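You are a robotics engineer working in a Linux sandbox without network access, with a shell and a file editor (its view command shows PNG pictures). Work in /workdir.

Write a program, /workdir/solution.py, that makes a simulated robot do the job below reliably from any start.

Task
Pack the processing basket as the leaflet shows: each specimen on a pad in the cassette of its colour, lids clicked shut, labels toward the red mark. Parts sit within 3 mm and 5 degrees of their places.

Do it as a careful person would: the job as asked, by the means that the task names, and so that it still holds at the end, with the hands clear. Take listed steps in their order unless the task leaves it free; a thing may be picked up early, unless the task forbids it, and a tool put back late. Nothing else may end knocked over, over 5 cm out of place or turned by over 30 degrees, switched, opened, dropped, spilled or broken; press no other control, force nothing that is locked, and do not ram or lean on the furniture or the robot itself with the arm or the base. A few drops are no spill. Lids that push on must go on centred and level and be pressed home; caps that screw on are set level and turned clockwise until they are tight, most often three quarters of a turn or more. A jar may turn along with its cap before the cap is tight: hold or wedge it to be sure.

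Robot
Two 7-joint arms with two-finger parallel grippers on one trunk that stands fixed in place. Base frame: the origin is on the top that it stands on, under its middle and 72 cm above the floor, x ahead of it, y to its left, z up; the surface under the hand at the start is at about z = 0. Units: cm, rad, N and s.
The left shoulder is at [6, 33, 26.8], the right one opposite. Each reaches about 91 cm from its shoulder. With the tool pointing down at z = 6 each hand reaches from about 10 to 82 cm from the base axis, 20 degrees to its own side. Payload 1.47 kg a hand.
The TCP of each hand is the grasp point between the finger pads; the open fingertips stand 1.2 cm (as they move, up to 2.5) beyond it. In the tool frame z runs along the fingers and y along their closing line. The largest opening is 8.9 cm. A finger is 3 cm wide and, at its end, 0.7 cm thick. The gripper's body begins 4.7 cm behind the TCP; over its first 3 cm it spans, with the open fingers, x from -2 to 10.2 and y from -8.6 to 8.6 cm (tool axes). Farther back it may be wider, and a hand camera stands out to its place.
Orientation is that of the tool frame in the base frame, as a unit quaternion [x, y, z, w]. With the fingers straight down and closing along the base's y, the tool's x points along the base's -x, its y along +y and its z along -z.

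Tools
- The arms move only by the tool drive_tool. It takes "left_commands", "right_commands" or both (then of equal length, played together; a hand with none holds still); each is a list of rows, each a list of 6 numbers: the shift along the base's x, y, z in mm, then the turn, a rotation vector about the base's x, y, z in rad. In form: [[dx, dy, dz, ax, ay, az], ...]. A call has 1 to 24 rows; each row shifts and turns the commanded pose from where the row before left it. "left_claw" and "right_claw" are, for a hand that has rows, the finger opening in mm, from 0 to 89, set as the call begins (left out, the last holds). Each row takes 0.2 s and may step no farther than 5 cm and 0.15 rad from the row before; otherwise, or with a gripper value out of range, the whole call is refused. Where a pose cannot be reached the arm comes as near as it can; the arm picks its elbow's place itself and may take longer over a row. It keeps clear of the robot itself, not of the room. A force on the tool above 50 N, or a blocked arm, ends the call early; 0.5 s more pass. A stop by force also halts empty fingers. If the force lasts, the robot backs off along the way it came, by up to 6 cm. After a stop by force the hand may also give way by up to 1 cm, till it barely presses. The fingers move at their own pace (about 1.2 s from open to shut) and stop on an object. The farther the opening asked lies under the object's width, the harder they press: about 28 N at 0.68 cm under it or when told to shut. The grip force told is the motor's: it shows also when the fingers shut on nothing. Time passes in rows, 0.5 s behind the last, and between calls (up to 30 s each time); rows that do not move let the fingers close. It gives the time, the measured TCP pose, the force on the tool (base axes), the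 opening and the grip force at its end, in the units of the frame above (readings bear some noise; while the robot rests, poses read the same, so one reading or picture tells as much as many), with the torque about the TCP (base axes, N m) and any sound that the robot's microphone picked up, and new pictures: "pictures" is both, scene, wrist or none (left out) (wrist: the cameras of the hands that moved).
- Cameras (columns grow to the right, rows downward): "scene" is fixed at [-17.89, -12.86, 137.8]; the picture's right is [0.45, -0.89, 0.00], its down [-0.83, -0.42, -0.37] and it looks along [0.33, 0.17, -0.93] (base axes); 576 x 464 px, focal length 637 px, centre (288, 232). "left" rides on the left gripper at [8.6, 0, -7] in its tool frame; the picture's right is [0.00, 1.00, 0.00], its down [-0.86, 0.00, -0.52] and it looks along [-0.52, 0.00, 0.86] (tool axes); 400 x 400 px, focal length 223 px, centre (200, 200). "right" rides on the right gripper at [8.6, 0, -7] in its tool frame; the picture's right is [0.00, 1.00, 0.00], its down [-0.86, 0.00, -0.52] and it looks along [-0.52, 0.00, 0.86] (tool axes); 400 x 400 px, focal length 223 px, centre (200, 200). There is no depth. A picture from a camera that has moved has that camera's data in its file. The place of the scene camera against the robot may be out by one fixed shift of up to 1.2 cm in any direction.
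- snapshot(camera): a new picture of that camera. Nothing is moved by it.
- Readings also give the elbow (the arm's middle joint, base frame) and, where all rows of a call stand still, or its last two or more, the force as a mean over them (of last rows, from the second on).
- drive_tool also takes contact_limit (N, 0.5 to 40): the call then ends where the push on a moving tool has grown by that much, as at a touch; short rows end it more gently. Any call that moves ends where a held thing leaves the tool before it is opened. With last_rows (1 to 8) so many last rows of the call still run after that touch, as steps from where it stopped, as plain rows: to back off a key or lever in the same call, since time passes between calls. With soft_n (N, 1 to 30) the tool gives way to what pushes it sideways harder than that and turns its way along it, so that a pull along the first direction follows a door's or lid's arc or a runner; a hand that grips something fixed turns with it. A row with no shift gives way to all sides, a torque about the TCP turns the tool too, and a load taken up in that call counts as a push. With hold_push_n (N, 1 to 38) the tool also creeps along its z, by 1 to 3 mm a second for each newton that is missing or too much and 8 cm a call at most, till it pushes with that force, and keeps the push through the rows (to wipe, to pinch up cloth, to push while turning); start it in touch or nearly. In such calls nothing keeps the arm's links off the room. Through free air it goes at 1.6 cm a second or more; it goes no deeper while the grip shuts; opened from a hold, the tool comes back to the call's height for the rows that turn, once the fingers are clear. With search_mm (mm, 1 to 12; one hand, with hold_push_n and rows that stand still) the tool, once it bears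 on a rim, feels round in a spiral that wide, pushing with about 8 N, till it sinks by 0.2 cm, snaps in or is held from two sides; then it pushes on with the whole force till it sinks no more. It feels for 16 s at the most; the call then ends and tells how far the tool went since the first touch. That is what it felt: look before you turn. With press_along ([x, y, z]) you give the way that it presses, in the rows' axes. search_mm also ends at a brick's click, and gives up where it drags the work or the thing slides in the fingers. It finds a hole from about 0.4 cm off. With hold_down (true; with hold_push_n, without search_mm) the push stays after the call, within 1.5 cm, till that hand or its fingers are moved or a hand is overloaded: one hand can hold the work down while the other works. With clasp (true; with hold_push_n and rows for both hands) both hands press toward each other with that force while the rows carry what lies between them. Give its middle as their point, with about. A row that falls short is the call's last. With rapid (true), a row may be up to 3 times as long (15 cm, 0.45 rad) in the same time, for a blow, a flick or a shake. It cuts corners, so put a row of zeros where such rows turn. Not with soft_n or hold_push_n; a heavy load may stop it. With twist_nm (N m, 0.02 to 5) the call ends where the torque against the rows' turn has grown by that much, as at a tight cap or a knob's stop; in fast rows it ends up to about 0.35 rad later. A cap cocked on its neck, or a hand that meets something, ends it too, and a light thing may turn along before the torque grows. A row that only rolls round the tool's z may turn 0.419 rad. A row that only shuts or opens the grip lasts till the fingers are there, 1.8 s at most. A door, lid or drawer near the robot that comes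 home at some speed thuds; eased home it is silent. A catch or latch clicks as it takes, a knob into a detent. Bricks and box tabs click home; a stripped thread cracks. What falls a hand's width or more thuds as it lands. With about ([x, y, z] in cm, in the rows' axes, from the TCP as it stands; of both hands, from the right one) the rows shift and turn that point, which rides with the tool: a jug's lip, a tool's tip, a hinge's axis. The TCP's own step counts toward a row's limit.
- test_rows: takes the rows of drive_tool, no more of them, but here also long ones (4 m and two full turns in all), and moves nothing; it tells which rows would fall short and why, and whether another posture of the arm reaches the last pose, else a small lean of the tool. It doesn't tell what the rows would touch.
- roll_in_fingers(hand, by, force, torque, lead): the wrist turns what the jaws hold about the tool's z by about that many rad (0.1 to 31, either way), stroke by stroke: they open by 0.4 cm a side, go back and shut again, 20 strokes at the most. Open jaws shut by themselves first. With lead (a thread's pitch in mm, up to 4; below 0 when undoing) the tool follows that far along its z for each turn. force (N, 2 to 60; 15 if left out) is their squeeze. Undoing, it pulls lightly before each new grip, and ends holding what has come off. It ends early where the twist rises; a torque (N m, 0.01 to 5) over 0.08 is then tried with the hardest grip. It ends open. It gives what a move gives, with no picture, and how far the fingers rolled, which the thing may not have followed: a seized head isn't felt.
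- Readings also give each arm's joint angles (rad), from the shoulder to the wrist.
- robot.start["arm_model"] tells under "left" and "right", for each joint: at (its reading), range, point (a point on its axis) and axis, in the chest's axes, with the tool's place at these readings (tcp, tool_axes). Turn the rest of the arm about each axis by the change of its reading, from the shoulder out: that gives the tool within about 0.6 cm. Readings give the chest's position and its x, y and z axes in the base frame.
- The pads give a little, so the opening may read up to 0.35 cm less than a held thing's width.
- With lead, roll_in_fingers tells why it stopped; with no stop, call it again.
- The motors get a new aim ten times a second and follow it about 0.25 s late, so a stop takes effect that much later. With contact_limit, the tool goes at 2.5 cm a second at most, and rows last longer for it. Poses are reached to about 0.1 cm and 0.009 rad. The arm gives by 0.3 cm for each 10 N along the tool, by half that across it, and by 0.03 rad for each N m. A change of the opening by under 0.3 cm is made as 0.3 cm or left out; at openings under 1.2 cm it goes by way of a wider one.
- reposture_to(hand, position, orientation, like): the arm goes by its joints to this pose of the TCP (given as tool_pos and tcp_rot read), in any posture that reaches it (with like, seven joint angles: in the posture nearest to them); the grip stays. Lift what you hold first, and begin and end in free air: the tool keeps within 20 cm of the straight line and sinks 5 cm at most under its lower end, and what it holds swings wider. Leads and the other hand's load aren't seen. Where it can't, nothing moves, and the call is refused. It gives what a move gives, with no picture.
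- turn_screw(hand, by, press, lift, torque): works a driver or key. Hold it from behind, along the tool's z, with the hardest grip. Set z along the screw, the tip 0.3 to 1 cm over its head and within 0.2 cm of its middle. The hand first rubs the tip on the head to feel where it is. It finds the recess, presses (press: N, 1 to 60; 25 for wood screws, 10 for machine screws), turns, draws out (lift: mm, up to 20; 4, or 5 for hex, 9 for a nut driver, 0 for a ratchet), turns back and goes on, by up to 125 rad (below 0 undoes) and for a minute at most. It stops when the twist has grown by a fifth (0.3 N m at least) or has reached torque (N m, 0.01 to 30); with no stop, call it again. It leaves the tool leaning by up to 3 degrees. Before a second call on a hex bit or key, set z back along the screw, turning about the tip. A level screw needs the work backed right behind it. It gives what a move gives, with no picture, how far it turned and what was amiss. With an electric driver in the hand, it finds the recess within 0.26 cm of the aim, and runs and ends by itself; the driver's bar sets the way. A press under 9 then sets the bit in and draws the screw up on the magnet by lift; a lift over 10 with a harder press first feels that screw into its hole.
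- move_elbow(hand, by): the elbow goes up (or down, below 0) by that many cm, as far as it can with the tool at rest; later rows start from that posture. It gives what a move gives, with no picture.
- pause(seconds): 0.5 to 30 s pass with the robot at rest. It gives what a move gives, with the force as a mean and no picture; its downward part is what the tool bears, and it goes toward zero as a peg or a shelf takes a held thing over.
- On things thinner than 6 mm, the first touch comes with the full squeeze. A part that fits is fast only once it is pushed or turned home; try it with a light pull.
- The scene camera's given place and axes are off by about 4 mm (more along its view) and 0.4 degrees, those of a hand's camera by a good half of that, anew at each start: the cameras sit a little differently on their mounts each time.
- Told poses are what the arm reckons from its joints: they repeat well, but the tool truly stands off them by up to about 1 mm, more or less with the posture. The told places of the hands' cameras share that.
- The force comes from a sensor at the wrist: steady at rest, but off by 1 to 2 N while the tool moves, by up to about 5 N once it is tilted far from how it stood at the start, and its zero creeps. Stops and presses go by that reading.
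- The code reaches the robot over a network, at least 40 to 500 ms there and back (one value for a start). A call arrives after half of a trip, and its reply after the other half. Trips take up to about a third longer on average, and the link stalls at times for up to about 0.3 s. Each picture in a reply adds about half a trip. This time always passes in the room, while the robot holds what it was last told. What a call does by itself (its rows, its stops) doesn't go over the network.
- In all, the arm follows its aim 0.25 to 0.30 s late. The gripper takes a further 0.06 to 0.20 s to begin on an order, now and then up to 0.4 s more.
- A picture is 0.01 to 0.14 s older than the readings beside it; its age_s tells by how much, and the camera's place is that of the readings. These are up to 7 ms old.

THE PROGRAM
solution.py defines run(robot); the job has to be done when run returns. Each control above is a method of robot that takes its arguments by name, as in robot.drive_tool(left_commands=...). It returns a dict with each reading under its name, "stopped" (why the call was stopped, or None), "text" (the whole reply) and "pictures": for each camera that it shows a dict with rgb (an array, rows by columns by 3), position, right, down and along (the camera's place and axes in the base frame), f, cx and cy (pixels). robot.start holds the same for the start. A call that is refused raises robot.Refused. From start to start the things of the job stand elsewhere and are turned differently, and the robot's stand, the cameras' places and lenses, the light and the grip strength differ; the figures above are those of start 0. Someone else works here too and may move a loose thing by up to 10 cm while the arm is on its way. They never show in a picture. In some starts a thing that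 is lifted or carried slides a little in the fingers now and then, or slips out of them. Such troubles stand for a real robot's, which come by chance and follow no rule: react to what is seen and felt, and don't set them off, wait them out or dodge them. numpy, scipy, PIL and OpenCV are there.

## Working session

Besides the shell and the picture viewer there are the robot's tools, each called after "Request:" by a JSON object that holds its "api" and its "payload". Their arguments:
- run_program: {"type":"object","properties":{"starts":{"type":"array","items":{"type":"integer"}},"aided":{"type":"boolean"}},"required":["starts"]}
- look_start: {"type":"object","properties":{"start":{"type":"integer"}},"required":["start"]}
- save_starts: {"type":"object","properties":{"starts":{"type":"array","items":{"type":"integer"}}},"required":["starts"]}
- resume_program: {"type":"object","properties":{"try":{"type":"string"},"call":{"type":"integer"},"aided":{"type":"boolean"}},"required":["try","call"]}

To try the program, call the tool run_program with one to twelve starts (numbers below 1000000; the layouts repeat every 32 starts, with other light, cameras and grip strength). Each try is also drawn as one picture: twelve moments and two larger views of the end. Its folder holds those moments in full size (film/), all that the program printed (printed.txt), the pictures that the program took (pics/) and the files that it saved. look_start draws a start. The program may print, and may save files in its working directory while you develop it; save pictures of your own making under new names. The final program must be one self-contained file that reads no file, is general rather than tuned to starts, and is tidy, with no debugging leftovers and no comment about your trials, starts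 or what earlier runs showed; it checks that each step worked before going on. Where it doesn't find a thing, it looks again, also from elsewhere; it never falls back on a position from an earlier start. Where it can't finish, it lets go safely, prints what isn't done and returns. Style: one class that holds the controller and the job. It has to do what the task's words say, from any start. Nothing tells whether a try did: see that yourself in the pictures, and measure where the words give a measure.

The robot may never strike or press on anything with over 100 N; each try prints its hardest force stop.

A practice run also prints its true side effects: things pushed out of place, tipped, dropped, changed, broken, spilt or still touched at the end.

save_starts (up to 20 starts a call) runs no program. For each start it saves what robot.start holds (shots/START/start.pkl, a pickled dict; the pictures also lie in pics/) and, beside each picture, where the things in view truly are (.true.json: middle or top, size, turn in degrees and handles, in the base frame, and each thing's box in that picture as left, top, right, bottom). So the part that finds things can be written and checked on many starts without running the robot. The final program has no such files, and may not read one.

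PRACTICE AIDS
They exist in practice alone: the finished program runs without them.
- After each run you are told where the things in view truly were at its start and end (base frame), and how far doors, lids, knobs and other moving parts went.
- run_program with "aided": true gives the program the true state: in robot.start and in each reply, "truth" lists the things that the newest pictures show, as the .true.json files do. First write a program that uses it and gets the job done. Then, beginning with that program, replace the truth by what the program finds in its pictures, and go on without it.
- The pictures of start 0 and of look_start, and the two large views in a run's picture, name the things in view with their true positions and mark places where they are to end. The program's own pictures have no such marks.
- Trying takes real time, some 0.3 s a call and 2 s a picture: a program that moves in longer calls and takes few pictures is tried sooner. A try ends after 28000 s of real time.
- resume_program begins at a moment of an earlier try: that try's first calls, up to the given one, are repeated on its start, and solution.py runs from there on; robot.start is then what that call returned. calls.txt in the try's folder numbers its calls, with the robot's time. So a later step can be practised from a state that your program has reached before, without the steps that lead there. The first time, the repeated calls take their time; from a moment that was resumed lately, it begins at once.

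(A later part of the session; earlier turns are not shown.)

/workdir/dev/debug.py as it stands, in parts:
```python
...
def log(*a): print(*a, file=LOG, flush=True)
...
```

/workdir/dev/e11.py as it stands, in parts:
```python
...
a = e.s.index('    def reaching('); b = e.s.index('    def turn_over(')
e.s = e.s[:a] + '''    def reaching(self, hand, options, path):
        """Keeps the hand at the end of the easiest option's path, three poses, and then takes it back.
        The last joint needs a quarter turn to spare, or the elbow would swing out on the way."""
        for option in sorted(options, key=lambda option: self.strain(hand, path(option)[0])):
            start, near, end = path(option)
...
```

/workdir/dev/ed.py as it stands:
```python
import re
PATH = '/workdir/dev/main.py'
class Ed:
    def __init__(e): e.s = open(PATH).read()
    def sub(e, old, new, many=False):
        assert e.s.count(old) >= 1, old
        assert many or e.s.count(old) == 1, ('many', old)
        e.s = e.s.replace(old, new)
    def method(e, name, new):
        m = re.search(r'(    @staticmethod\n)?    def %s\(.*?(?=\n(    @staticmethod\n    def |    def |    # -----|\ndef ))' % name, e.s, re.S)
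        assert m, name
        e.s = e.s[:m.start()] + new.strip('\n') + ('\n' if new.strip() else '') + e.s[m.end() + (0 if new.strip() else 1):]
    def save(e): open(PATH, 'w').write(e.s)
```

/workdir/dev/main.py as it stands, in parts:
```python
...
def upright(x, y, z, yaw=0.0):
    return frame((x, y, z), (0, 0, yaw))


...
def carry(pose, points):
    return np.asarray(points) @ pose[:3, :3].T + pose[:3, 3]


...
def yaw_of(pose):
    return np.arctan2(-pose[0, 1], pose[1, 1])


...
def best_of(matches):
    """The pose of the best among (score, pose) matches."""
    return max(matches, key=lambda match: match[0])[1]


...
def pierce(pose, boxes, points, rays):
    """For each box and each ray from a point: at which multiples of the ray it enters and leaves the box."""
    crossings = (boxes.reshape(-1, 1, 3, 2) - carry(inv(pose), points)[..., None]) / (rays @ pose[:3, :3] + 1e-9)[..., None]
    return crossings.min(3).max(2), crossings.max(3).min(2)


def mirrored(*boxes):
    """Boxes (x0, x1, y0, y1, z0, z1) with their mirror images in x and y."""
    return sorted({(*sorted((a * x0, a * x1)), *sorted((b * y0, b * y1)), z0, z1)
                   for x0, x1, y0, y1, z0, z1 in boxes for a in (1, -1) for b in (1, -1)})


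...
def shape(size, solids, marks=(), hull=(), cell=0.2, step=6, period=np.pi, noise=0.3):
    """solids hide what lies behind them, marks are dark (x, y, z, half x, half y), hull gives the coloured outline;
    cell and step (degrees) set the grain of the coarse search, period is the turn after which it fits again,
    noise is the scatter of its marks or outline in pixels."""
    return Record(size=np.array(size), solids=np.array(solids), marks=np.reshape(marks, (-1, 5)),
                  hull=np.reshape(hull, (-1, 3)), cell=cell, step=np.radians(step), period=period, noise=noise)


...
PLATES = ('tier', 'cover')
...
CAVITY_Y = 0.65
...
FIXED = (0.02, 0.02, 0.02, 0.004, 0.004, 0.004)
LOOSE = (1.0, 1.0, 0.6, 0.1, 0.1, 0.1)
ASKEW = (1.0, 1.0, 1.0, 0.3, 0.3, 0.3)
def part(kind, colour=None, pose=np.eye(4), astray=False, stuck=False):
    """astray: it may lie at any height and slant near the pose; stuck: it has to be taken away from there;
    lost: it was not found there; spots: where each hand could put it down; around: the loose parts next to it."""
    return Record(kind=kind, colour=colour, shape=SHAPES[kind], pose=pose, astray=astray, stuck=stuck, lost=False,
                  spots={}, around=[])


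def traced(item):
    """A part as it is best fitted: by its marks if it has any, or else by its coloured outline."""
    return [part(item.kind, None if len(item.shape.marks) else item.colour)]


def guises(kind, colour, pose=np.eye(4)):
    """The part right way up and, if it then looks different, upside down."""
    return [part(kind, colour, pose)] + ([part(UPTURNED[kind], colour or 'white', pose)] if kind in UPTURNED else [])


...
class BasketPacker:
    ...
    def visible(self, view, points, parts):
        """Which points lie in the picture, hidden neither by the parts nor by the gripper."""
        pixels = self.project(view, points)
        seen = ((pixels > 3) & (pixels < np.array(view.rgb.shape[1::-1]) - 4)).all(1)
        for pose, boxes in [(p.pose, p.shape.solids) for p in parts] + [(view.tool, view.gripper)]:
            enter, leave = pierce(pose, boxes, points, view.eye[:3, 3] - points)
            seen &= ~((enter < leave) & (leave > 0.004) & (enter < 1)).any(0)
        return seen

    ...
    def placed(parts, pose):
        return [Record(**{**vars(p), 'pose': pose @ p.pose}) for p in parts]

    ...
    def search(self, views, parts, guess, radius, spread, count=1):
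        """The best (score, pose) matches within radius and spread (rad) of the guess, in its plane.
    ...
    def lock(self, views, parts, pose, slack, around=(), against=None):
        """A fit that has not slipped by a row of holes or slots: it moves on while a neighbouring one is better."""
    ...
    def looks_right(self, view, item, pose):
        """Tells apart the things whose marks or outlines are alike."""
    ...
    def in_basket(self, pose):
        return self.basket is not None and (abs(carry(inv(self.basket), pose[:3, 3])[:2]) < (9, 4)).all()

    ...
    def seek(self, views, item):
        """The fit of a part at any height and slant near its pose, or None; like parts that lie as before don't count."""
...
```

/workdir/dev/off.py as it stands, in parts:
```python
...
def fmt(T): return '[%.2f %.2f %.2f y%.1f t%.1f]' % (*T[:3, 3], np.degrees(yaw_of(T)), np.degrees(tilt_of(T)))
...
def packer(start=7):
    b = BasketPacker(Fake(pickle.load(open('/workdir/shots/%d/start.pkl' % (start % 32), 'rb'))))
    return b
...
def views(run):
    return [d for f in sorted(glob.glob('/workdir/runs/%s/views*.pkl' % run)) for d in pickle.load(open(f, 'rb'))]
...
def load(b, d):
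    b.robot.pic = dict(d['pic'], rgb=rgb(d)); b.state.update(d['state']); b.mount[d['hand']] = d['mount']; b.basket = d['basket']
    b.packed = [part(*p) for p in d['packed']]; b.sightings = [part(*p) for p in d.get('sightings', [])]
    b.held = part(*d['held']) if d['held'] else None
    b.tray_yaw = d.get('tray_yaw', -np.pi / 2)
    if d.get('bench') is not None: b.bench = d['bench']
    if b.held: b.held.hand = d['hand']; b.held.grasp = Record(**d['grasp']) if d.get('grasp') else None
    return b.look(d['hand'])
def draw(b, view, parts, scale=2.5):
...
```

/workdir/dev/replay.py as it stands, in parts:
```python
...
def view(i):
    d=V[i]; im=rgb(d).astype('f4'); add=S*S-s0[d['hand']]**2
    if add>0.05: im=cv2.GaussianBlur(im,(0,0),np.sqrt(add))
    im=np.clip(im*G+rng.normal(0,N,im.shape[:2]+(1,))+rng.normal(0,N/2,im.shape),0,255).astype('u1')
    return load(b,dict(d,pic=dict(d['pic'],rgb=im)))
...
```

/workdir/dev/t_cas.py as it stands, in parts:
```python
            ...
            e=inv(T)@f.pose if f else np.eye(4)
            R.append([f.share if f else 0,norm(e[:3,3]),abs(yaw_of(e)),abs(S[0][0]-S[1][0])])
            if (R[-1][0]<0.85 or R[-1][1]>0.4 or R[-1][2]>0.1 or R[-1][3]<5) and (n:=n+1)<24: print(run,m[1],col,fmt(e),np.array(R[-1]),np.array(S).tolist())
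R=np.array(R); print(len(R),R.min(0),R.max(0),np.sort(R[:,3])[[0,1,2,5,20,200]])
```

```bash
cd /workdir/dev; cat > e27.py <<'EOF'
from ed import Ed
e=Ed()
e.sub("""            poses = [self.search(views, alone, guess, 0.8, 0.11)[0][1] for guess in poses]
""","""            poses = [best_of(self.search(views, alone, guess, 0.8, 0.11)[0] for guess in poses)]
""")
e.save()
EOF
python3 e27.py; cd ..; (for r in 033_start128 033_start142 033_start144 031_start131; do python3 dev/replay.py $r 0 0 1; done > /tmp/a.txt 2>&1 &  for r in 030_start103 028_start89 033_start133 031_start150; do python3 dev/replay.py $r 0 0 1; done > /tmp/b.txt 2>&1; wait); cat /tmp/a.txt /tmp/b.txt | cut -c1-600; grep -l "examine.*cassette\|seek.*cassette" runs/0[23]*/log.txt | head -20; cat dev/debug.py | head -150
```

```text
033_start128 {'left': np.float32(0.7184644), 'right': np.float32(0.44030684)}
seat pad [(0.85, 27), (0.92, 91), (1.0, 39)]
033_start142 {'left': np.float64(0.0), 'right': np.float64(0.0)}
hold specimen [(0.8, 37), (0.8, 92), (0.9, 98)]
033_start144 {'left': np.float32(0.5147668), 'right': np.float64(0.0)}
hold specimen [(0.85, 41), (0.9, 47), (0.9, 95)]; seaterr specimen [(-0.61, 96), (-0.03, 48), (-0.02, 42)]
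031_start131 {'left': np.float32(0.90242255), 'right': np.float32(0.46262223)}
hold specimen [(0.8, 96), (0.85, 51), (0.85, 102)]; inspect cassette [(-1.0, 21), (1.0, 11), (1.0, 17)]; seat cassette [(0.83, 75), (1.0, 15), (1.0, 29)]
030_start103 {'left': np.float32(0.70417255), 'right': np.float32(0.3875348)}
hold specimen [(0.75, 46), (0.8, 40), (0.8, 104)]
028_start89 {'left': np.float32(0.83674014), 'right': np.float32(0.38569176)}
hold specimen [(0.85, 40), (0.85, 100), (0.9, 106)]; seat cassette [(0.85, 85), (1.0, 18), (1.0, 24)]
033_start133 {'left': np.float64(0.0), 'right': np.float64(0.25003357231616974)}

031_start150 {'left': np.float64(0.030093811452388763), 'right': np.float32(0.41769847)}
seaterr specimen [(-0.87, 57), (-0.01, 51), (-0.01, 58)]
runs/021_start0/log.txt
runs/022_start39/log.txt
runs/022_start44/log.txt
runs/022_start57/log.txt
runs/025_start44/log.txt
runs/025_start57/log.txt
runs/026_start44/log.txt
runs/026_start57/log.txt
runs/027_start89/log.txt
runs/029_start60/log.txt
runs/029_start61/log.txt
runs/030_start113/log.txt


# ======== development harness ========
import pickle, time, traceback
np.set_printoptions(precision=2, suppress=True, linewidth=200)
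LOG = open('log.txt', 'w')
def log(*a): print(*a, file=LOG, flush=True)
def loud(*a): log('*', *a)
def shout(*a): log('*', *a); print(*a)
def fmt(T): return '[%.2f %.2f %.2f y%.1f t%.1f]' % (*T[:3, 3], np.degrees(yaw_of(T)), np.degrees(tilt_of(T)))
NAMES = {'basket': 'processing', 'tier': 'upper tier', 'cover': 'basket cover', 'cassette': 'large cassette', 'lid': 'cassette lid', 'pad': 'biopsy', 'specimen': 'inked', 'upturned lid': 'cassette lid', 'upturned cassette': 'large cassette'}
class Spy:
    def __init__(s, robot): s.r = robot; s.Refused = robot.Refused; s.start = robot.start; s.n = 0; s.truth = None; s.pic = None; s.refused = 0
    def __getattr__(s, name):
        f = getattr(s.r, name)
        def call(**kw):
            try: r = f(**kw)
            except s.Refused as e:
                s.refused += 1; log('  #%d REFUSED' % s.n, name, str(e)[:60], kw.get('hand'), np.round(kw.get('position', 0), 1), np.round(kw.get('like', 0), 1), 'from', np.round(s.owner.joints(kw['hand']), 1) if 'hand' in kw else ''); raise
            s.n += 1
            if name == 'snapshot': s.truth = r.get('truth'); s.pic = r['pictures'][kw['camera']]
            elif name == 'test_rows':
                if 'every row' not in r['text']: log('  #%d test' % s.n, r['text'][:150].replace('\n', ' '))
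            else:
                h = kw.get('hand') or ('left' if 'left_commands' in kw else 'right')
                if name == 'move_elbow': log('  #%d elbow' % s.n, h, s.owner.state[h + '_elbow'], '->', r[h + '_elbow'], np.round(r[h + '_joint angles'], 1), 't', r['t'], r['text'][:70].replace('\n', ' '))
                if r['stopped'] or r.get('heard') or 'short' in r['text'] or h + '_claw' in kw or 'hold_push_n' in kw:
                    log('  #%d' % s.n, name[:5], h, 't', r['t'], r[h + '_tool_pos'], 'F', r[h + '_force'], 'w', r[h + '_width'], r[h + '_finger_force'], 'q', np.round(r[h + '_joint angles'], 1), r.get('heard') or '', (r['stopped'] or '').replace('the force on the tool changed by as much as was asked', 'TOUCH').split('; the commanded')[0][:140], r['text'][:200] if 'short' in r['text'] else '')
            return r
        return call
class Debug(BasketPacker):
    def __init__(s, robot):
        super().__init__(Spy(robot)); s.robot.owner = s; s.views = []; s.nv = 0; s.t0 = time.time(); s.lastfit = ''; s.seats = []; s.step = ''; s.events = []
    def flush(s):
        if s.views: pickle.dump(s.views, open('views%03d.pkl' % (s.nv - len(s.views)), 'wb')); s.views = []
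    def true(s, kind, pose):
        c = [t for t in s.robot.truth or [] if NAMES[kind] in t['name']]
        if not c: return ''
        t = min(c, key=lambda t: norm(np.array(t['centre']) - carry(pose, (0, 0, SHAPES[kind].size[2] / 2))))
        d = carry(pose, (0, 0, SHAPES[kind].size[2] / 2 if kind != 'basket' else 3.85)) - t['centre']
        return 'err %s yaw %.1f tilt %s' % (d, np.degrees(wrap(yaw_of(pose) - np.radians(t['yaw']), SHAPES[kind].period)), t['tilt'])
    def true_seat(s, kind, target):
        T = s.robot.truth or []
        c = [t for t in T if NAMES[kind] in t['name']]; b = [t for t in T if NAMES['basket'] in t['name']]
        if not c or not b: return None
        B = upright(*b[0]['centre'][:2], 0, np.radians(b[0]['yaw']))
        if abs(wrap(yaw_of(B) - yaw_of(s.basket))) > 1: return 'BASKET FLIPPED'
        G = B @ upright(np.sign(target[0, 3]) * 4.1 * (kind not in PLATES), CAVITY_Y * (kind in ('pad', 'specimen', 'lid')), target[2, 3] + SHAPES[kind].size[2] / 2)
        t = min(c, key=lambda t: norm(t['centre'] - G[:3, 3]))
        if norm(t['centre'] - G[:3, 3]) > 2.2: return None
        return np.r_[carry(inv(G), t['centre']), np.degrees(wrap(np.radians(t['yaw']) - yaw_of(G), SHAPES[kind].period)) * (kind != 'specimen'), t['tilt']]
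    def look(s, hand):
        v = super().look(hand); v.n = s.nv; s.nv += 1
        pic = dict(s.robot.pic); pic['rgb'] = cv2.imencode('.png', pic['rgb'])[1]
        s.views.append(dict(hand=hand, pic=pic, truth=s.robot.truth, state={k: x for k, x in s.state.items() if k.startswith(hand)}, mount=s.mount.get(hand), call=s.robot.n, basket=s.basket, tray_yaw=s.tray_yaw, bench=s.bench,
                            packed=[(p.kind, p.colour, p.pose) for p in s.packed], sightings=[(p.kind, p.colour, p.pose) for p in s.sightings],
                            held=s.held and (s.held.kind, s.held.colour, s.held.pose), grasp=s.held and vars(s.held.grasp)))
        if len(s.views) >= 60: s.flush()
        return v
    def detect(s, view, item, centre, radius):
        r = super().detect(view, item, centre, radius); log('  v%d detect' % view.n, item.kind, item.colour, radius, [fmt(p) for p in r]); return r
    def inspect(s, view, item):
        r = super().inspect(view, item); (log if r else loud)('  v%d inspect' % view.n, s.step, r, fmt(item.pose), s.true(item.kind, item.pose), s.lastfit); return r
    def examine(s, item):
        t = time.time(); p = item.pose; r = super().examine(item); loud('  v%d examine' % (s.nv - 1), s.step, fmt(p), '->', r and fmt(item.pose), 'UPTURNED' * (' ' in item.kind), s.true(item.kind, item.pose), '%ds' % (time.time() - t)); return r
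    def hover(s, item, *a):
        t = time.time(); r = super().hover(item, *a)
        if r: h, g = item.hand, item.grasp; (log if g.proper else loud)('  hover #%d' % s.robot.n, s.step, h, g.spot, 'cost %.1f' % g.cost, fmt(s.aim[h]), np.round(s.joints(h), 1), '%ds' % (time.time() - t))
        else: loud('  hover FAILED #%d' % s.robot.n, s.step, fmt(item.pose), '%ds' % (time.time() - t))
        return r
    def close_on(s, *a):
        r = super().close_on(*a)
        if not r: loud('  close_on failed #%d' % s.robot.n, s.step, s.lastfit)
        return r
    def set_aside(s):
        item = s.held; super().set_aside(); loud('  set aside #%d' % s.robot.n, s.step, fmt(item.pose), item.astray and 'ASTRAY' or '')
    def find_spots(s, hand, item):
        if hand in item.spots: return
        t = time.time(); super().find_spots(hand, item); r = item.spots[hand]; loud('  v%d spots' % (s.nv - 1), s.step, hand, len(r), [fmt(p) for p in r[:1]], '%ds' % (time.time() - t))
    def neighbours(s, *a):
        t = time.time(); r = super().neighbours(*a); (loud if r else log)('  around', [(p.kind, fmt(p.pose)) for p in r], '%ds' % (time.time() - t)); return r
    def make_room(s, *a):
        r = super().make_room(*a); loud('  make_room #%d' % s.robot.n, s.step, r); return r
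    def glide(s, hand, *a):
        n = s.robot.refused; r = super().glide(hand, *a)
        if s.robot.refused > n and s.step: loud('  refused #%d' % s.robot.n, s.step, bool(s.held))
        return r
    def fit(s, views, *a, **k):
        r = super().fit(views, *a, **k); s.lastfit = '(%d/%d)' % (r.count, r.probes)
        if len(views) > 1 and a[2] is LOOSE: log('  v%d both' % views[1].n, fmt(r.pose), s.true(a[0][0].kind, r.pose), s.lastfit)
        return r
    def lock(s, *a, **k):
        r = super().lock(*a, **k); s.lastfit = '(%d/%d)' % (r.count, r.probes); return r
    def track_basket(s, view, *a, **k):
        before = s.basket; r = super().track_basket(view, *a, **k); (loud if apart(before, s.basket) > 1.5 and s.step else log)('  v%d basket' % view.n, r, fmt(s.basket), s.true('basket', s.basket), s.lastfit); return r
    def solve_mount(s, hand, *a):
        r = super().solve_mount(hand, *a); log('  mount', hand, r, s.mount[hand][:3, 3], turn_of(s.mount[hand]) * 1000, fmt(s.basket), s.true('basket', s.basket)); return r
    def measure_hold(s, view, *a):
        r = super().measure_hold(view, *a); slip = s.held.pose @ s.held.grasp.pose
        (loud if tilt_of(slip) > 0.06 or norm(slip[:3, 3]) > 0.45 else log)('  v%d hold' % view.n, s.step, fmt(slip), s.true(r.kind, r.pose), s.lastfit); return r
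    def lower(s, item, goal):
        n = s.robot.n; r = super().lower(item, goal); (log if r and s.robot.n - n < 9 else loud)('  lower', s.step, r, s.robot.n - n, (s.tool(item.hand) - s.release_pose(item, s.basket @ goal))[:3, 3]); return r
    def press(s, item, *a):
        r = super().press(item, *a); (log if r and item.kind == 'lid' else loud)('  press #%d' % s.robot.n, s.step, r); return r
    def slide(s, item, goal):
        loud('  slide #%d' % s.robot.n, s.step, fmt(inv(goal) @ item.pose), s.true_seat(item.kind, s.goal)); super().slide(item, goal)
    def view_seat(s, item):
        r = super().view_seat(item); (log if r else loud)('  v%d seat' % (s.nv - 1), s.step, r, fmt(s.offset(item, s.goal)), s.true(item.kind, item.pose), s.lastfit); return r
    def note(s, e):
        loud('SETBACK #%d v%d' % (s.robot.n, s.nv), s.step, e); s.events.append('%s %s' % (s.step, ' '.join(str(e).split()[2:5])))
    def install(s, kind, colour, target):
        s.goal = target; s.step = '%d:%s' % (len(s.packed), kind); log('== %s %s #%d t=%s real=%d' % (s.step, colour, s.robot.n, s.state['t'], time.time() - s.t0))
        super().install(kind, colour, target)
        e = s.true_seat(kind, target); log('  TRUE', s.step, e); s.seats.append((s.step, e))
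def run(robot):
    d = Debug(robot)
    try: d.run()
    except Exception: shout(traceback.format_exc()[-700:])
    E = [(k, e) for k, e in d.seats if e is not None]
    if d.events: print(d.events)
    if E and not any(isinstance(e, str) for _, e in E):
        print('worst true:', [(k, e.round(2).tolist()) for k, e in sorted(E, key=lambda x: -max(norm(x[1][:3]) / 0.3, abs(x[1][3]) / 5, x[1][4] / 5))[:2]])
    elif E: print(E[0])
    shout('calls', d.robot.n, 'refused', d.robot.refused, 'views', d.nv, 'real', int(time.time() - d.t0))
    d.flush()
```

```bash
cd /workdir; grep -E "v2[0-4] (inspect|both)" runs/031_start131/log.txt | head; grep -H "examine [0-9]*:cassette" runs/02[5-9]*/log.txt runs/03*/log.txt | cut -c1-210 | head -30
```

```text
  v20 both [17.96 33.13 -0.31 y-81.7 t3.6] err [-0.41 -3.13 -0.76] yaw 0.3 tilt 0 (51/100)
  v21 inspect 2:cassette True [18.59 35.08 0.40 y-82.0 t0.0] err [ 0.19 -1.22 -0.05] yaw -0.0 tilt 0 (24/50)
  v22 both [18.57 35.08 0.54 y-81.9 t0.5] err [ 0.17 -1.22  0.09] yaw 0.1 tilt 0 (69/90)
  v23 inspect 2:cassette True [18.42 36.52 0.40 y-80.4 t0.0] err [ 0.02  0.02 -0.05] yaw -0.4 tilt 0 (50/50)
  v24 both [18.42 36.52 0.54 y-80.4 t0.4] err [0.03 0.01 0.09] yaw -0.4 tilt 0 (90/90)
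runs/025_start44/log.txt:*   v15 examine 1:cassette [40.47 33.48 0.32 y89.3 t0.2] -> [40.42 33.40 0.40 y89.0 t0.0]  err [ 0.02 -0.1  -0.05] yaw 0.0 tilt 0 19s
runs/025_start57/log.txt:*   v17 examine 1:cassette [38.00 -10.08 0.20 y-180.0 t0.3] -> [38.23 -10.06 -0.24 y-179.8 t7.3] UPTURNED err [ 0.12  0.06 -0.29] yaw 0.2 tilt 180 41s
runs/025_start57/log.txt:*   v26 examine 1:cassette [47.04 3.54 0.01 y-79.0 t0.1] -> [47.09 3.57 0.00 y-79.4 t0.0] UPTURNED err [-0.01 -0.03 -0.05] yaw -0.4 tilt 180 61s
runs/026_start44/log.txt:*   v17 examine 1:cassette [38.02 -35.06 1.63 y-0.0 t0.2] -> [38.01 -35.12 1.50 y178.9 t15.3] UPTURNED err [ 0.05 -0.06 -0.08] yaw -2.1 tilt 164 38s
runs/026_start57/log.txt:*   v17 examine 1:cassette [38.02 -10.01 0.17 y179.8 t0.2] -> [38.22 -10.09 -0.20 y-179.9 t7.8] UPTURNED err [ 0.1   0.03 -0.25] yaw 0.1 tilt 180 34s
runs/027_start89/log.txt:*   v70 examine 10:cassette [85.50 26.70 0.40 y-169.2 t0.0] -> False  err [-0.8  -0.3  -0.05] yaw -2.2 tilt 0 0s
runs/027_start89/log.txt:*   v73 examine 10:cassette [85.89 26.99 0.40 y-163.2 t0.0] -> False  err [-0.41 -0.01 -0.05] yaw 3.8 tilt 0 0s
runs/027_start89/log.txt:*   v77 examine 10:cassette [84.54 26.53 0.40 y-151.2 t0.0] -> False  err [-1.76 -0.47 -0.05] yaw 15.8 tilt 0 0s
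runs/027_start89/log.txt:*   v84 examine 10:cassette [85.51 26.76 0.40 y-169.2 t0.0] -> False  err [-0.79 -0.24 -0.05] yaw -2.2 tilt 0 0s
runs/027_start89/log.txt:*   v87 examine 10:cassette [85.92 26.91 0.40 y-163.2 t0.0] -> False  err [-0.38 -0.09 -0.05] yaw 3.8 tilt 0 0s
runs/027_start89/log.txt:*   v91 examine 10:cassette [84.59 26.64 0.40 y-151.2 t0.0] -> False  err [-1.71 -0.36 -0.05] yaw 15.8 tilt 0 0s
runs/029_start60/log.txt:*   v79 examine 10:cassette [32.14 23.82 10.18 y93.1 t0.3] -> [27.20 25.05 0.40 y-60.4 t0.0] UPTURNED err [-0.    0.05 -0.25] yaw 0.6 tilt 176 104s
runs/029_start60/log.txt:*   v95 examine 11:cassette [30.34 24.44 10.06 y-164.0 t0.2] -> [31.37 21.95 2.27 y-169.6 t32.6]  err [-0.08  0.06  0.09] yaw 0.4 tilt 33 22s
runs/029_start60/log.txt:*   v101 examine 11:cassette [38.54 1.15 14.61 y54.4 t34.2] -> [33.85 -2.20 0.00 y106.3 t0.0]  err [-0.05  0.   -0.05] yaw 0.3 tilt 0 13s
runs/029_start61/log.txt:*   v66 examine 10:cassette [36.71 13.16 11.41 y154.1 t0.3] -> [37.24 14.87 0.83 y154.0 t9.5]  err [ 0.05 -0.07  0.07] yaw -1.0 tilt 10 27s
runs/030_start113/log.txt:*   v15 examine 1:cassette [39.58 33.75 10.33 y112.2 t0.4] -> [37.67 38.08 1.94 y89.7 t35.2]  err [-0.03  0.07  0.04] yaw 0.7 tilt 36 18s
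```

```bash
cd /workdir/dev; cat > t_seek.py <<'EOF'
from off import *
import re
for run,i in [a.split(':') for a in sys.argv[1:]]:
    i=int(i); V=views(run); b=packer(int(run[9:]))
    for l in open('../runs/%s/log.txt'%run):
        if l.startswith('=='): kind,col=l.split()[1].split(':')[1],l.split()[2]
        if 'v%d examine'%i in l: break
    P=[upright(*map(float,p[:3]),np.radians(float(p[3]))) for p in re.findall(r'\[([-0-9.]+) (\S+) (\S+) y(\S+) t',l)]
    vs=[load(b,V[i-1]),load(b,V[i])]; t=time.time()
    for g in guises(kind,None if col=='None' else col,P[0]):
        f=b.seek(vs,g)
        if f: break
    print(run,i,l.split('->')[1][:50],'| now',g.kind,f and (fmt(f.pose),int(f.count),f.probes),'%ds'%(time.time()-t),flush=True)
EOF
(python3 t_seek.py 025_start44:15 025_start57:17 026_start44:17 029_start61:66 > /tmp/a.txt 2>&1 & python3 t_seek.py 029_start60:79 029_start60:95 029_start60:101 030_start113:15 > /tmp/b.txt 2>&1; wait); cat /tmp/a.txt /tmp/b.txt
```

```text
Traceback (most recent call last):
  File "/workdir/dev/t_seek.py", line 6, in <module>
    if l.startswith('=='): kind,col=l.split()[1].split(':')[1],l.split()[2]
                                    ~~~~~~~~~~~~~~~~~~~~~~~^^^
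IndexError: list index out of range
029_start60 79  [27.20 25.05 0.40 y-60.4 t0.0] UPTURNED err [-0.  | now upturned cassette ('[27.21 25.07 0.51 y-60.6 t3.6]', 106, 121) 6s
029_start60 95  [31.37 21.95 2.27 y-169.6 t32.6]  err [-0.08  0.0 | now cassette ('[31.37 21.95 2.27 y-169.6 t32.7]', 114, 114) 2s
029_start60 101  [33.85 -2.20 0.00 y106.3 t0.0]  err [-0.05  0.    | now cassette ('[33.85 -2.20 0.09 y106.3 t0.4]', 120, 120) 1s
030_start113 15  [37.67 38.08 1.94 y89.7 t35.2]  err [-0.03  0.07  | now cassette ('[36.19 37.68 2.75 y-90.8 t36.8]', 50, 60) 2s
```

```bash
cd /workdir/dev; sed -i "s/if l.startswith('=='): kind,col=l.split()\[1\].split(':')\[1\],l.split()\[2\]/if l.startswith('==') and ':' in l: kind,col=l.split()[1].split(':')[1],l.split()[2]/" t_seek.py; grep -n "^==" ../runs/025_start44/log.txt | head -3
cat > t7.py <<'EOF'
from off import *
run='030_start113'; i=15; V=views(run); b=packer(113)
vs=[load(b,V[i-1]),load(b,V[i])]
it=part('cassette','yellow',upright(39.58,33.75,10.33))
cf=b.confirm; fi=b.fit
def c(v,item,pose,*a):
    print('confirm',fmt(pose)); r=cf(v,item,pose,*a); print('   ->',r and (fmt(r.pose),r.count,r.probes)); return r
def f(*a):
    r=fi(*a)
    if a[1][0].colour or r.share>0.6: print('      fit',a[1][0].colour,a[3] is FIXED,fmt(a[2]),fmt(r.pose),r.count,r.probes)
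    return r
b.confirm=c; b.fit=f
r=b.seek(vs,it)
cv2.imwrite('/tmp/o.png',np.hstack([draw(b,v,[part('cassette','yellow',r.pose)],2) for v in vs]))
EOF
python3 t7.py | head -70
```

```text
16:== flip cassette 22
35:== 1:cassette yellow #61 t=103.1 real=210
72:== 2:cassette green #96 t=157.5 real=320
confirm [37.77 38.82 0.20 y-85.5 t0.0]
      fit yellow False [37.77 38.82 0.20 y-85.5 t0.0] [37.94 38.91 -0.56 y-89.5 t9.0] 50 123
      fit yellow False [37.77 38.82 0.20 y94.5 t0.0] [37.64 38.05 1.32 y89.1 t25.9] 56 126
      fit yellow True [37.72 38.43 0.48 y88.4 t3.3] [37.70 38.40 0.46 y88.4 t3.5] 29 126
      fit yellow True [36.42 38.47 0.40 y-91.6 t3.3] [36.43 38.44 0.38 y-91.6 t3.3] 16 126
   -> None
confirm [37.59 38.61 1.00 y-85.5 t0.0]
      fit yellow False [37.59 38.61 1.00 y-85.5 t0.0] [37.91 39.06 0.36 y-89.9 t21.3] 36 123
      fit yellow False [37.59 38.61 1.00 y94.5 t0.0] [37.65 38.04 1.38 y88.9 t26.8] 57 126
      fit yellow True [37.67 38.92 1.29 y88.7 t6.0] [37.69 38.89 1.28 y88.6 t6.0] 19 126
      fit yellow True [36.37 38.95 1.22 y-91.3 t6.0] [36.37 38.92 1.22 y-91.3 t6.0] 9 126
   -> None
confirm [37.60 38.41 1.80 y-85.5 t0.0]
      fit yellow False [37.60 38.41 1.80 y-85.5 t0.0] [37.88 39.04 0.73 y-89.0 t21.4] 33 123
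      fit yellow False [37.60 38.41 1.80 y94.5 t0.0] [37.69 38.04 1.92 y89.4 t37.1] 102 126
      fit yellow True [37.43 38.71 2.16 y93.5 t12.5] [37.50 38.71 2.17 y93.5 t12.6] 21 126
      fit yellow True [36.14 38.64 2.17 y-86.5 t12.5] [36.16 38.64 2.18 y-86.6 t12.6] 12 126
   -> None
confirm [37.42 38.19 2.60 y-85.5 t0.0]
      fit yellow False [37.42 38.19 2.60 y-85.5 t0.0] [37.67 38.57 2.43 y-89.4 t21.4] 25 123
      fit yellow False [37.42 38.19 2.60 y94.5 t0.0] [37.71 38.47 2.11 y92.6 t14.5] 25 123
      fit yellow True [37.29 38.22 3.10 y92.4 t17.8] [37.32 38.25 3.10 y92.6 t17.9] 28 126
      fit yellow True [35.99 38.17 3.22 y-87.6 t17.8] [36.01 38.19 3.22 y-87.5 t17.8] 24 126
   -> None
confirm [37.28 37.81 3.40 y-91.5 t0.0]
      fit yellow False [37.28 37.81 3.40 y-91.5 t0.0] [37.58 38.14 2.63 y-90.0 t15.4] 32 123
      fit yellow False [37.28 37.81 3.40 y88.5 t0.0] [37.40 37.22 4.32 y94.7 t17.6] 35 126
      fit yellow True [37.27 37.61 3.37 y93.0 t5.8] [37.33 37.65 3.40 y92.8 t5.8] 18 131
      fit yellow True [35.98 37.54 3.47 y-87.0 t5.8] [36.00 37.58 3.49 y-87.0 t5.7] 19 123
   -> None
confirm [33.64 38.34 0.20 y-79.5 t0.0]
      fit yellow False [33.64 38.34 0.20 y-79.5 t0.0] [32.96 38.20 0.63 y-85.5 t10.6] 13 126
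      fit yellow False [33.64 38.34 0.20 y100.5 t0.0] [33.60 38.47 0.05 y95.7 t4.3] 15 126
      fit yellow True [34.05 38.57 0.34 y95.8 t27.8] [34.06 38.60 0.35 y96.0 t27.7] 14 131
      fit yellow True [32.89 38.45 0.93 y-84.2 t27.8] [32.88 38.48 0.93 y-83.8 t27.7] 17 123
   -> None
confirm [37.50 38.24 1.25 y-91.4 t15.5]
      fit yellow False [37.50 38.24 1.25 y-91.4 t15.5] [37.41 38.26 1.09 y-90.7 t32.7] 54 126
      fit yellow False [37.50 38.24 1.25 y88.6 t15.5] [37.70 38.06 1.84 y89.4 t36.4] 116 126
      fit None False [37.57 38.03 2.29 y89.3 t35.7] [37.49 37.99 2.50 y89.4 t37.3] 38 57
      fit None False [37.54 37.38 2.75 y89.3 t35.7] [37.49 37.34 2.99 y89.2 t36.7] 41 60
      fit None False [37.15 37.71 2.50 y89.3 t35.7] [37.62 37.72 2.36 y89.8 t36.3] 29 42
      fit None False [37.50 37.67 2.75 y89.2 t36.7] [37.49 37.66 2.79 y89.2 t36.8] 50 60
      fit None False [37.50 37.98 2.56 y89.2 t36.8] [37.41 37.94 2.82 y89.4 t38.0] 44 54
      fit None False [37.48 37.34 3.03 y89.2 t36.8] [37.50 37.35 2.97 y89.1 t36.4] 43 60
      fit yellow True [37.49 37.66 2.79 y89.2 t36.8] [37.64 37.64 2.76 y89.2 t37.0] 27 126
      fit yellow True [36.19 37.68 2.75 y-90.8 t36.8] [36.23 37.67 2.75 y-90.7 t36.8] 28 126
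   -> ('[36.19 37.68 2.75 y-90.8 t36.8]', np.int64(50), 60)
confirm [37.71 38.62 0.35 y-91.4 t15.5]
      fit yellow False [37.71 38.62 0.35 y-91.4 t15.5] [37.41 38.25 1.04 y-90.6 t33.0] 50 126
      fit yellow False [37.71 38.62 0.35 y88.6 t15.5] [37.70 38.06 1.85 y89.4 t36.4] 116 126
      fit yellow True [37.71 38.46 0.28 y89.5 t16.5] [37.66 38.50 0.28 y89.4 t16.7] 32 126
      fit yellow True [36.41 38.47 0.27 y-90.5 t16.5] [36.41 38.50 0.26 y-90.5 t16.6] 17 126
   -> None
confirm [37.41 38.19 1.60 y-86.3 t15.5]
      fit yellow False [37.41 38.19 1.60 y-86.3 t15.5] [37.49 38.34 0.88 y-90.3 t29.8] 53 126
      fit yellow False [37.41 38.19 1.60 y93.7 t15.5] [37.82 38.62 -0.20 y93.3 t8.2] 52 126
      fit yellow True [37.58 38.10 1.83 y93.7 t16.2] [37.54 38.01 1.79 y93.9 t16.3] 15 126
      fit yellow True [36.32 38.02 2.11 y-86.3 t16.2] [36.34 37.95 2.10 y-86.2 t16.1] 11 126
   -> None
confirm [37.49 37.85 2.16 y-91.4 t15.5]
      fit yellow False [37.49 37.85 2.16 y-91.4 t15.5] [37.43 38.09 1.52 y-95.5 t31.2] 37 126
      fit yellow False [37.49 37.85 2.16 y88.6 t15.5] [37.70 38.06 1.84 y89.5 t36.4] 117 126
      fit None False [37.42 38.01 2.76 y90.7 t31.7] [37.38 37.90 3.06 y89.4 t38.0] 43 57
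      fit None False [37.43 37.33 3.18 y90.7 t31.7] [37.38 37.28 3.55 y89.5 t38.0] 43 57
      fit None False [37.38 38.22 2.81 y89.4 t38.0] [37.40 38.24 2.68 y89.5 t37.7] 39 54
      fit None False [37.37 37.59 3.30 y89.4 t38.0] [37.39 37.59 3.26 y89.5 t38.1] 45 54
      fit None False [37.78 37.90 3.06 y89.4 t38.0] [38.07 37.87 3.26 y90.2 t38.8] 24 35
      fit None False [37.39 37.91 3.01 y89.5 t38.1] [37.39 37.92 2.96 y89.5 t38.2] 45 54
      fit None False [37.39 37.28 3.51 y89.5 t38.1] [37.39 37.28 3.52 y89.5 t38.0] 40 54
```

View /tmp/o.png

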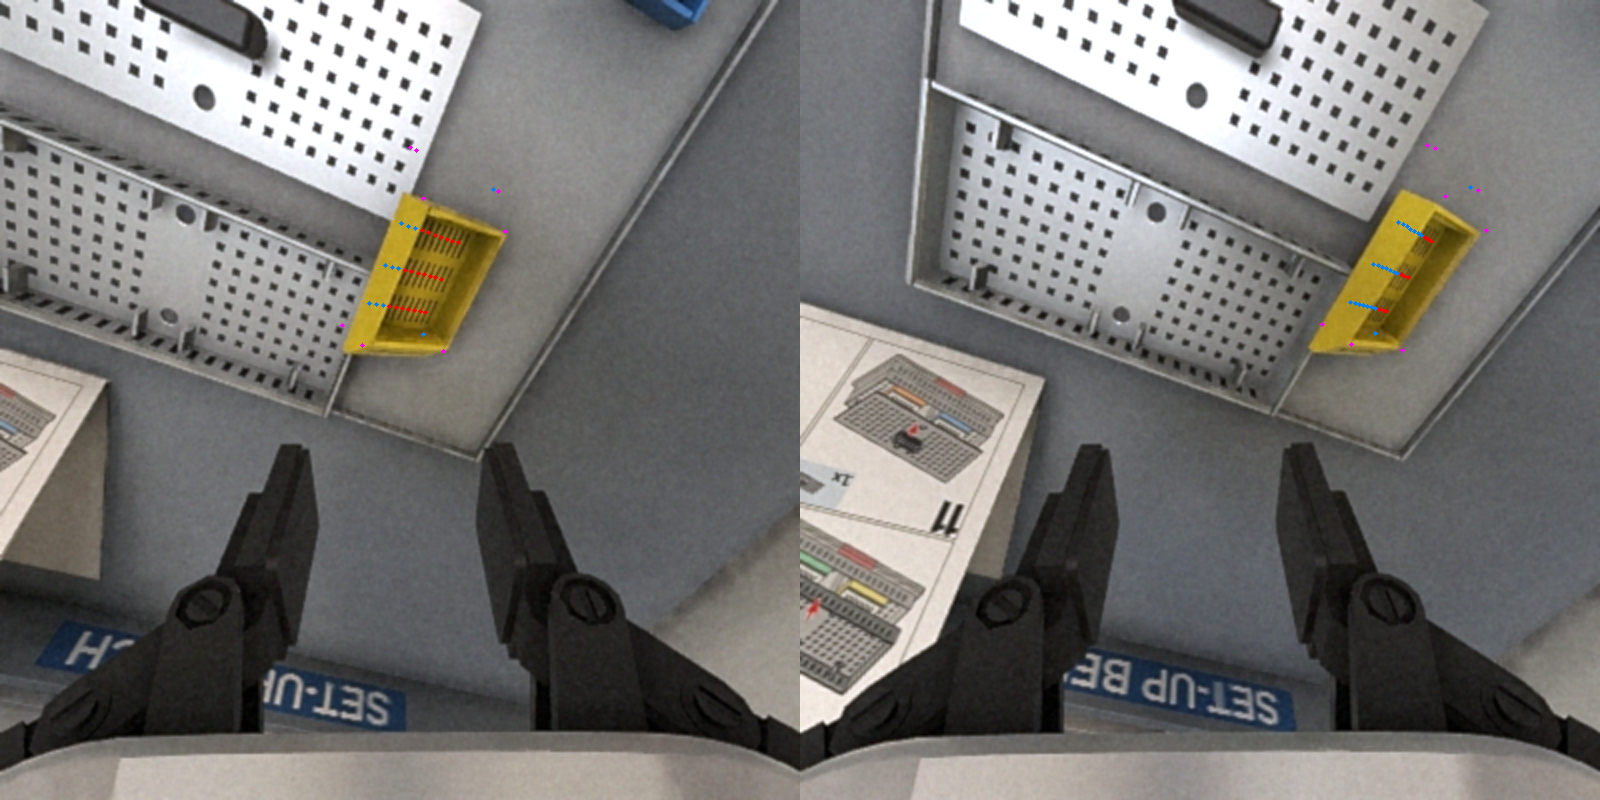

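```bash
cd /workdir/dev; cat > e28.py <<'EOF'
from ed import Ed
e=Ed()
e.method('confirm','''    def lock_cassette(self, views, item, poses, slack, around):
        """The fit on which a cassette's slots and outline agree best: the slots alone look the same turned round."""
        alone, fits = [part(item.kind, item.colour)], []
        outlines = [self.fit(views, alone, pose, slack, around) for pose in poses]
        poses = poses + [fit.pose for fit in outlines]
        for guess in (best_of((fit.count, fit.pose) for fit in outlines),
                      best_of(self.search(views, alone, pose, 0.8, 0.11)[0] for pose in poses)):
            slotted = self.lock(views, traced(item), guess, slack, around)
            for pose in (slotted.pose, slotted.pose @ upright(0, 2 * CAVITY_Y, 0, np.pi)):
                rim = self.fit(views, alone, pose, FIXED, around)
                fits.append(Record(pose=pose, count=slotted.count + rim.count, share=min(slotted.share, 2 * rim.share)))
        return max(fits, key=lambda fit: fit.count)

    def confirm(self, views, item, pose, slack=LOOSE):
        """The fit of a loose part near a pose, or None if the views do not bear it out."""
        around = self.placed(self.packed, self.basket)
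        poses = [pose, pose @ upright(0, 0, 0, np.pi)][:1 + ('cassette' in item.kind)]
        if item.kind == 'cassette':
            fit = self.lock_cassette(views, item, poses, slack, around)
        else:
            fit = max((self.lock(views, traced(item), pose, slack, around) for pose in poses), key=lambda fit: fit.count)
        lowest = 1.4 if self.in_basket(fit.pose) else -0.4
        sound = fit.share > (0.88 if item.kind in PLATES else 0.75) and fit.count > 18 and lowest < fit.pose[2, 3] < 9
        return fit if sound and self.looks_right(views[0], item, fit.pose) else None
''')
e.save()
EOF
python3 e28.py; sed -i 's/,int(f.count),f.probes)/,int(f.count),round(f.share,2))/' t_seek.py
sed -i 's/abs(S\[0\]\[0\]-S\[1\]\[0\])\])/max(s[0]\/s[1] for s in S)])/; s/R\[-1\]\[3\]<5/R[-1][3]<0.55/' t_cas.py
(python3 t_seek.py 025_start44:15 025_start57:17 026_start44:17 029_start61:66 029_start60:79 029_start60:95 029_start60:101 030_start113:15 > /tmp/a.txt 2>&1 & python3 t_cas.py  > /tmp/b.txt 2>&1; wait); cat /tmp/a.txt /tmp/b.txt
```

```text
025_start44 15  [40.42 33.40 0.40 y89.0 t0.0]  err [ 0.02 -0.1  - | now cassette ('[40.42 33.40 0.53 y89.0 t0.6]', 225, np.float64(1.0)) 1s
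025_start57 17  [38.23 -10.06 -0.24 y-179.8 t7.3] UPTURNED err [  | now upturned cassette ('[38.08 -10.06 0.02 y0.6 t1.9]', 100, np.float64(0.83)) 6s
026_start44 17  [38.01 -35.12 1.50 y178.9 t15.3] UPTURNED err [ 0 | now upturned cassette ('[38.06 -35.10 1.54 y-1.1 t17.0]', 120, np.float64(0.99)) 6s
029_start61 66  [37.24 14.87 0.83 y154.0 t9.5]  err [ 0.05 -0.07  | now cassette ('[37.24 14.87 0.83 y154.0 t9.5]', 224, np.float64(0.98)) 2s
029_start60 79  [27.20 25.05 0.40 y-60.4 t0.0] UPTURNED err [-0.  | now upturned cassette ('[27.21 25.07 0.51 y-60.6 t3.6]', 106, np.float64(0.88)) 8s
029_start60 95  [31.37 21.95 2.27 y-169.6 t32.6]  err [-0.08  0.0 | now cassette ('[31.37 21.95 2.27 y-169.6 t32.7]', 240, np.float64(1.0)) 3s
029_start60 101  [33.85 -2.20 0.00 y106.3 t0.0]  err [-0.05  0.    | now cassette ('[33.85 -2.20 0.09 y106.3 t0.3]', 228, np.float64(1.0)) 2s
030_start113 15  [37.67 38.08 1.94 y89.7 t35.2]  err [-0.03  0.07  | now cassette ('[37.65 38.07 2.00 y89.4 t35.7]', 165, np.float64(0.83)) 1s
028_start89 72 blue [0.07 -0.02 0.04 y0.4 t1.0] [0.76 0.09 0.01 0.89] [[56, 63], [24, 63], [51, 63], [22, 63]]
028_start89 72 blue [0.00 0.00 0.00 y-0.0 t0.0] [0.   0.   0.   0.92] [[58, 63], [25, 63], [52, 63], [22, 63]]
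028_start89 73 blue [0.10 -0.03 0.06 y0.1 t0.8] [0.85 0.12 0.   0.87] [[55, 63], [26, 63], [53, 63], [23, 63]]
028_start89 73 blue [0.10 -0.03 0.06 y0.1 t0.8] [0.85 0.12 0.   0.9 ] [[57, 63], [27, 63], [53, 63], [24, 63]]
596 [0.  0.  0.  0.7] [1.   0.26 0.02 1.  ] [0.7  0.7  0.71 0.73 0.79 0.96]
```

```bash
cd /workdir/dev; cat > t8.py <<'EOF'
from off import *
import os,re
R=[]
for run in sorted(os.listdir('../runs')):
    if run[:3] not in ('028','031','033'): continue
    V=views(run); b=packer(int(run[9:]))
    for l in open('../runs/%s/log.txt'%run):
        if l.startswith('=='): col=l.split()[2]; n=int(l.split()[1].split(':')[0])
        m=re.search(r'v(\d+) seat \d+:cassette True',l)
        if not m or len(V[-1]['packed'])<=n: continue
        v=load(b,V[int(m[1])]); T=b.basket@V[-1]['packed'][n][2]
        f=b.confirm([v],part('cassette',col),T@upright(.2,.2,.2,.04),ASKEW)
        e=inv(T)@f.pose if f else np.eye(4)
        R.append([f.share if f else 0,norm(e[:3,3]),abs(yaw_of(e))])
        if R[-1][0]<.85 or R[-1][1]>.35: print(run,m[1],col,np.array(R[-1]))
R=np.array(R); print(len(R),R.min(0),R.max(0))
EOF
python3 t8.py | head -20; python3 lint.py
```

```text
028_start34 15 yellow [1.   1.3  3.14]
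028_start34 21 green [1.   1.32 3.14]
028_start47 82 orange [1.   1.27 3.14]
028_start49 16 yellow [0.98 1.28 3.14]
028_start56 22 green [0.98 1.3  3.14]
028_start56 74 orange [1.   1.3  3.14]
028_start75 15 yellow [1.   1.31 3.14]
028_start75 79 blue [1.   1.27 3.14]
028_start89 85 orange [0.83 0.09 0.  ]
031_start100 68 blue [1.   1.21 3.14]
031_start130 74 orange [1.   1.31 3.14]
031_start131 75 blue [0.85 1.4  3.14]
031_start132 15 yellow [1.   1.34 3.14]
031_start132 21 green [1.   1.31 3.14]
031_start132 67 blue [1.   1.32 3.14]
031_start132 73 orange [1.   1.32 3.14]
031_start135 74 blue [1.   1.33 3.14]
031_start137 22 green [1.   1.29 3.14]
031_start140 25 green [1.   1.27 3.14]
033_start136 21 green [0.98 1.31 3.14]
never called __init__
unknown attrs set()
unused top []
long lines [856, 1284] lines 1503
```

```bash
cd /workdir/dev; cat > t9.py <<'EOF'
from off import *
ims=[]
for run,i,col,n in (('028_start34',15,'yellow',1),('031_start132',67,'blue',10),('031_start130',74,'orange',11)):
    V=views(run); b=packer(int(run[9:])); v=load(b,V[i]); T=b.basket@V[-1]['packed'][n][2]
    for P in (T,T@upright(0,1.3,0,np.pi)):
        f=b.fit([v],[part('cassette',col)],P,FIXED,b.placed(b.packed,b.basket)); print(run,f.count,f.probes)
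    ims.append(draw(b,v,[part('cassette',col,T)],1.6))
cv2.imwrite('/tmp/o.png',np.hstack(ims))
EOF
python3 t9.py
```

```text
028_start34 38 56
028_start34 39 50
031_start132 41 60
031_start132 43 48
031_start130 39 48
031_start130 31 58
```

View /tmp/o.png

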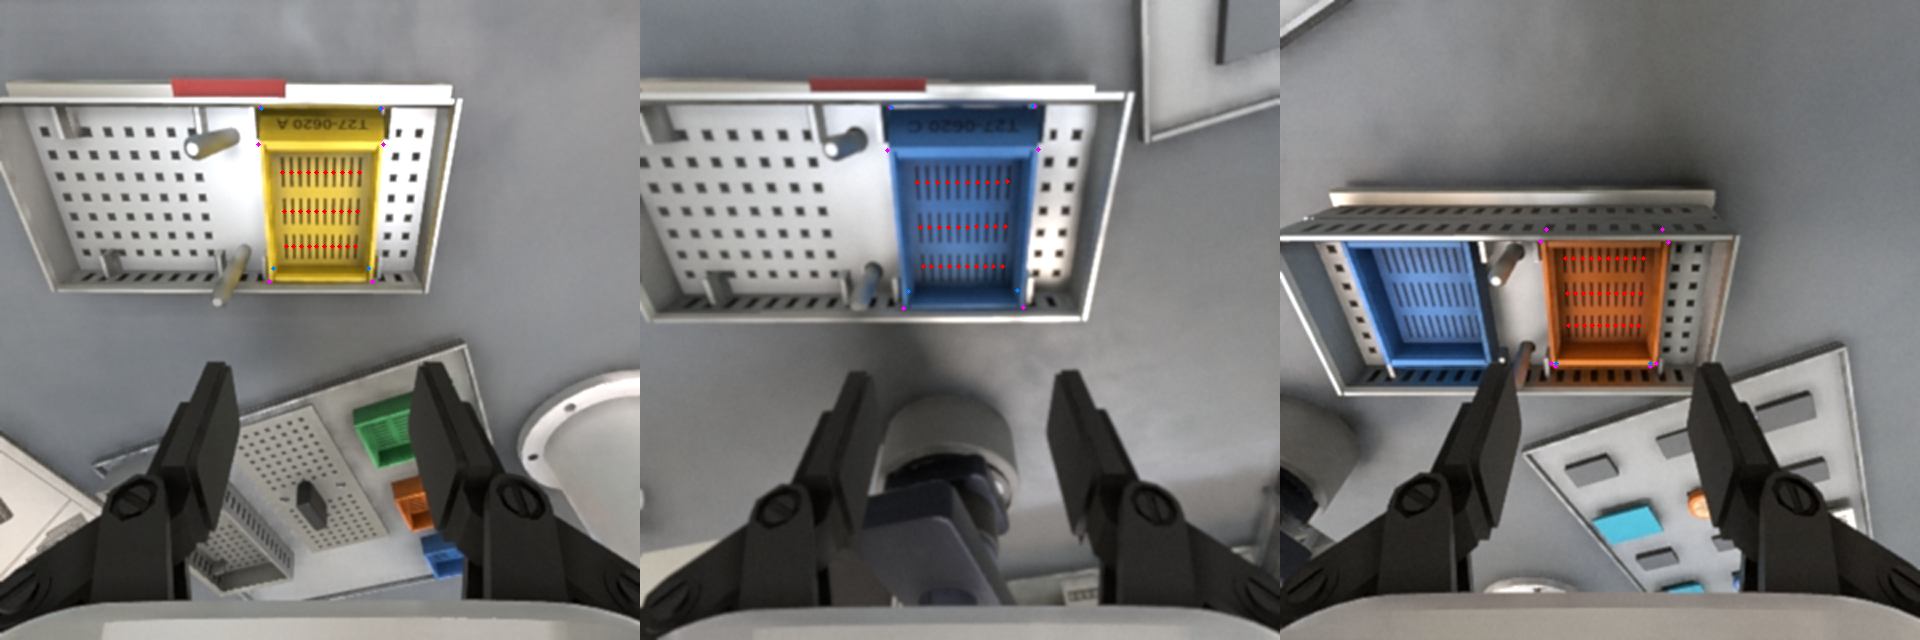

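```bash
cd /workdir/dev; cat > e29.py <<'EOF'
from ed import Ed
e=Ed()
e.sub('''def mirrored(*boxes):''','''def cuts(pose, boxes, points, ends):
    """Which of the lines from points to ends run through a box."""
    enter, leave = pierce(pose, boxes, points, ends - points)
    return ((enter < leave) & (leave > 0.004) & (enter < 1)).any(0)


def mirrored(*boxes):''')
e.sub('''            enter, leave = pierce(pose, boxes, points, view.eye[:3, 3] - points)
            seen &= ~((enter < leave) & (leave > 0.004) & (enter < 1)).any(0)
''','''            seen &= ~cuts(pose, boxes, points, view.eye[:3, 3])
''')
e.sub('''                rim = self.fit(views, alone, pose, FIXED, around)
                fits.append(Record(pose=pose, count=slotted.count + rim.count, share=min(slotted.share, 2 * rim.share)))
''','''                rim = self.fit(views, alone, pose, FIXED, around)
                ends = carry(pose, [[(0, -3.3, 0.8)], [(0, 3.3, 0.8)]])
                walled = any(cuts(p.pose, p.shape.solids, *ends)[0] for p in around)
                fits.append(Record(pose=pose, count=0 if walled else slotted.count + rim.count,
                                   share=min(slotted.share, 2 * rim.share)))
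''')
e.sub('''        """The fit on which a cassette's slots and outline agree best: the slots alone look the same turned round."""
''','''        """The fit on which a cassette's slots and outline agree best and that runs through no wall:
        the slots alone look the same turned round."""
''')
e.save()
EOF
python3 e29.py; (python3 t_seek.py 029_start61:66 029_start60:95 030_start113:15 > /tmp/a.txt 2>&1 & python3 t8.py | head -20; wait); cat /tmp/a.txt; python3 lint.py
```

```text
028_start89 85 orange [0.83 0.09 0.  ]
135 [0.83 0.02 0.  ] [1.   0.17 0.01]
029_start61 66  [37.24 14.87 0.83 y154.0 t9.5]  err [ 0.05 -0.07  | now cassette ('[37.24 14.87 0.83 y154.0 t9.5]', 224, np.float64(0.98)) 3s
029_start60 95  [31.37 21.95 2.27 y-169.6 t32.6]  err [-0.08  0.0 | now cassette ('[31.37 21.95 2.27 y-169.6 t32.7]', 240, np.float64(1.0)) 3s
030_start113 15  [37.67 38.08 1.94 y89.7 t35.2]  err [-0.03  0.07  | now cassette ('[37.65 38.07 2.00 y89.4 t35.7]', 165, np.float64(0.83)) 1s
never called __init__
unknown attrs set()
unused top []
long lines [865, 1293] lines 1512
```

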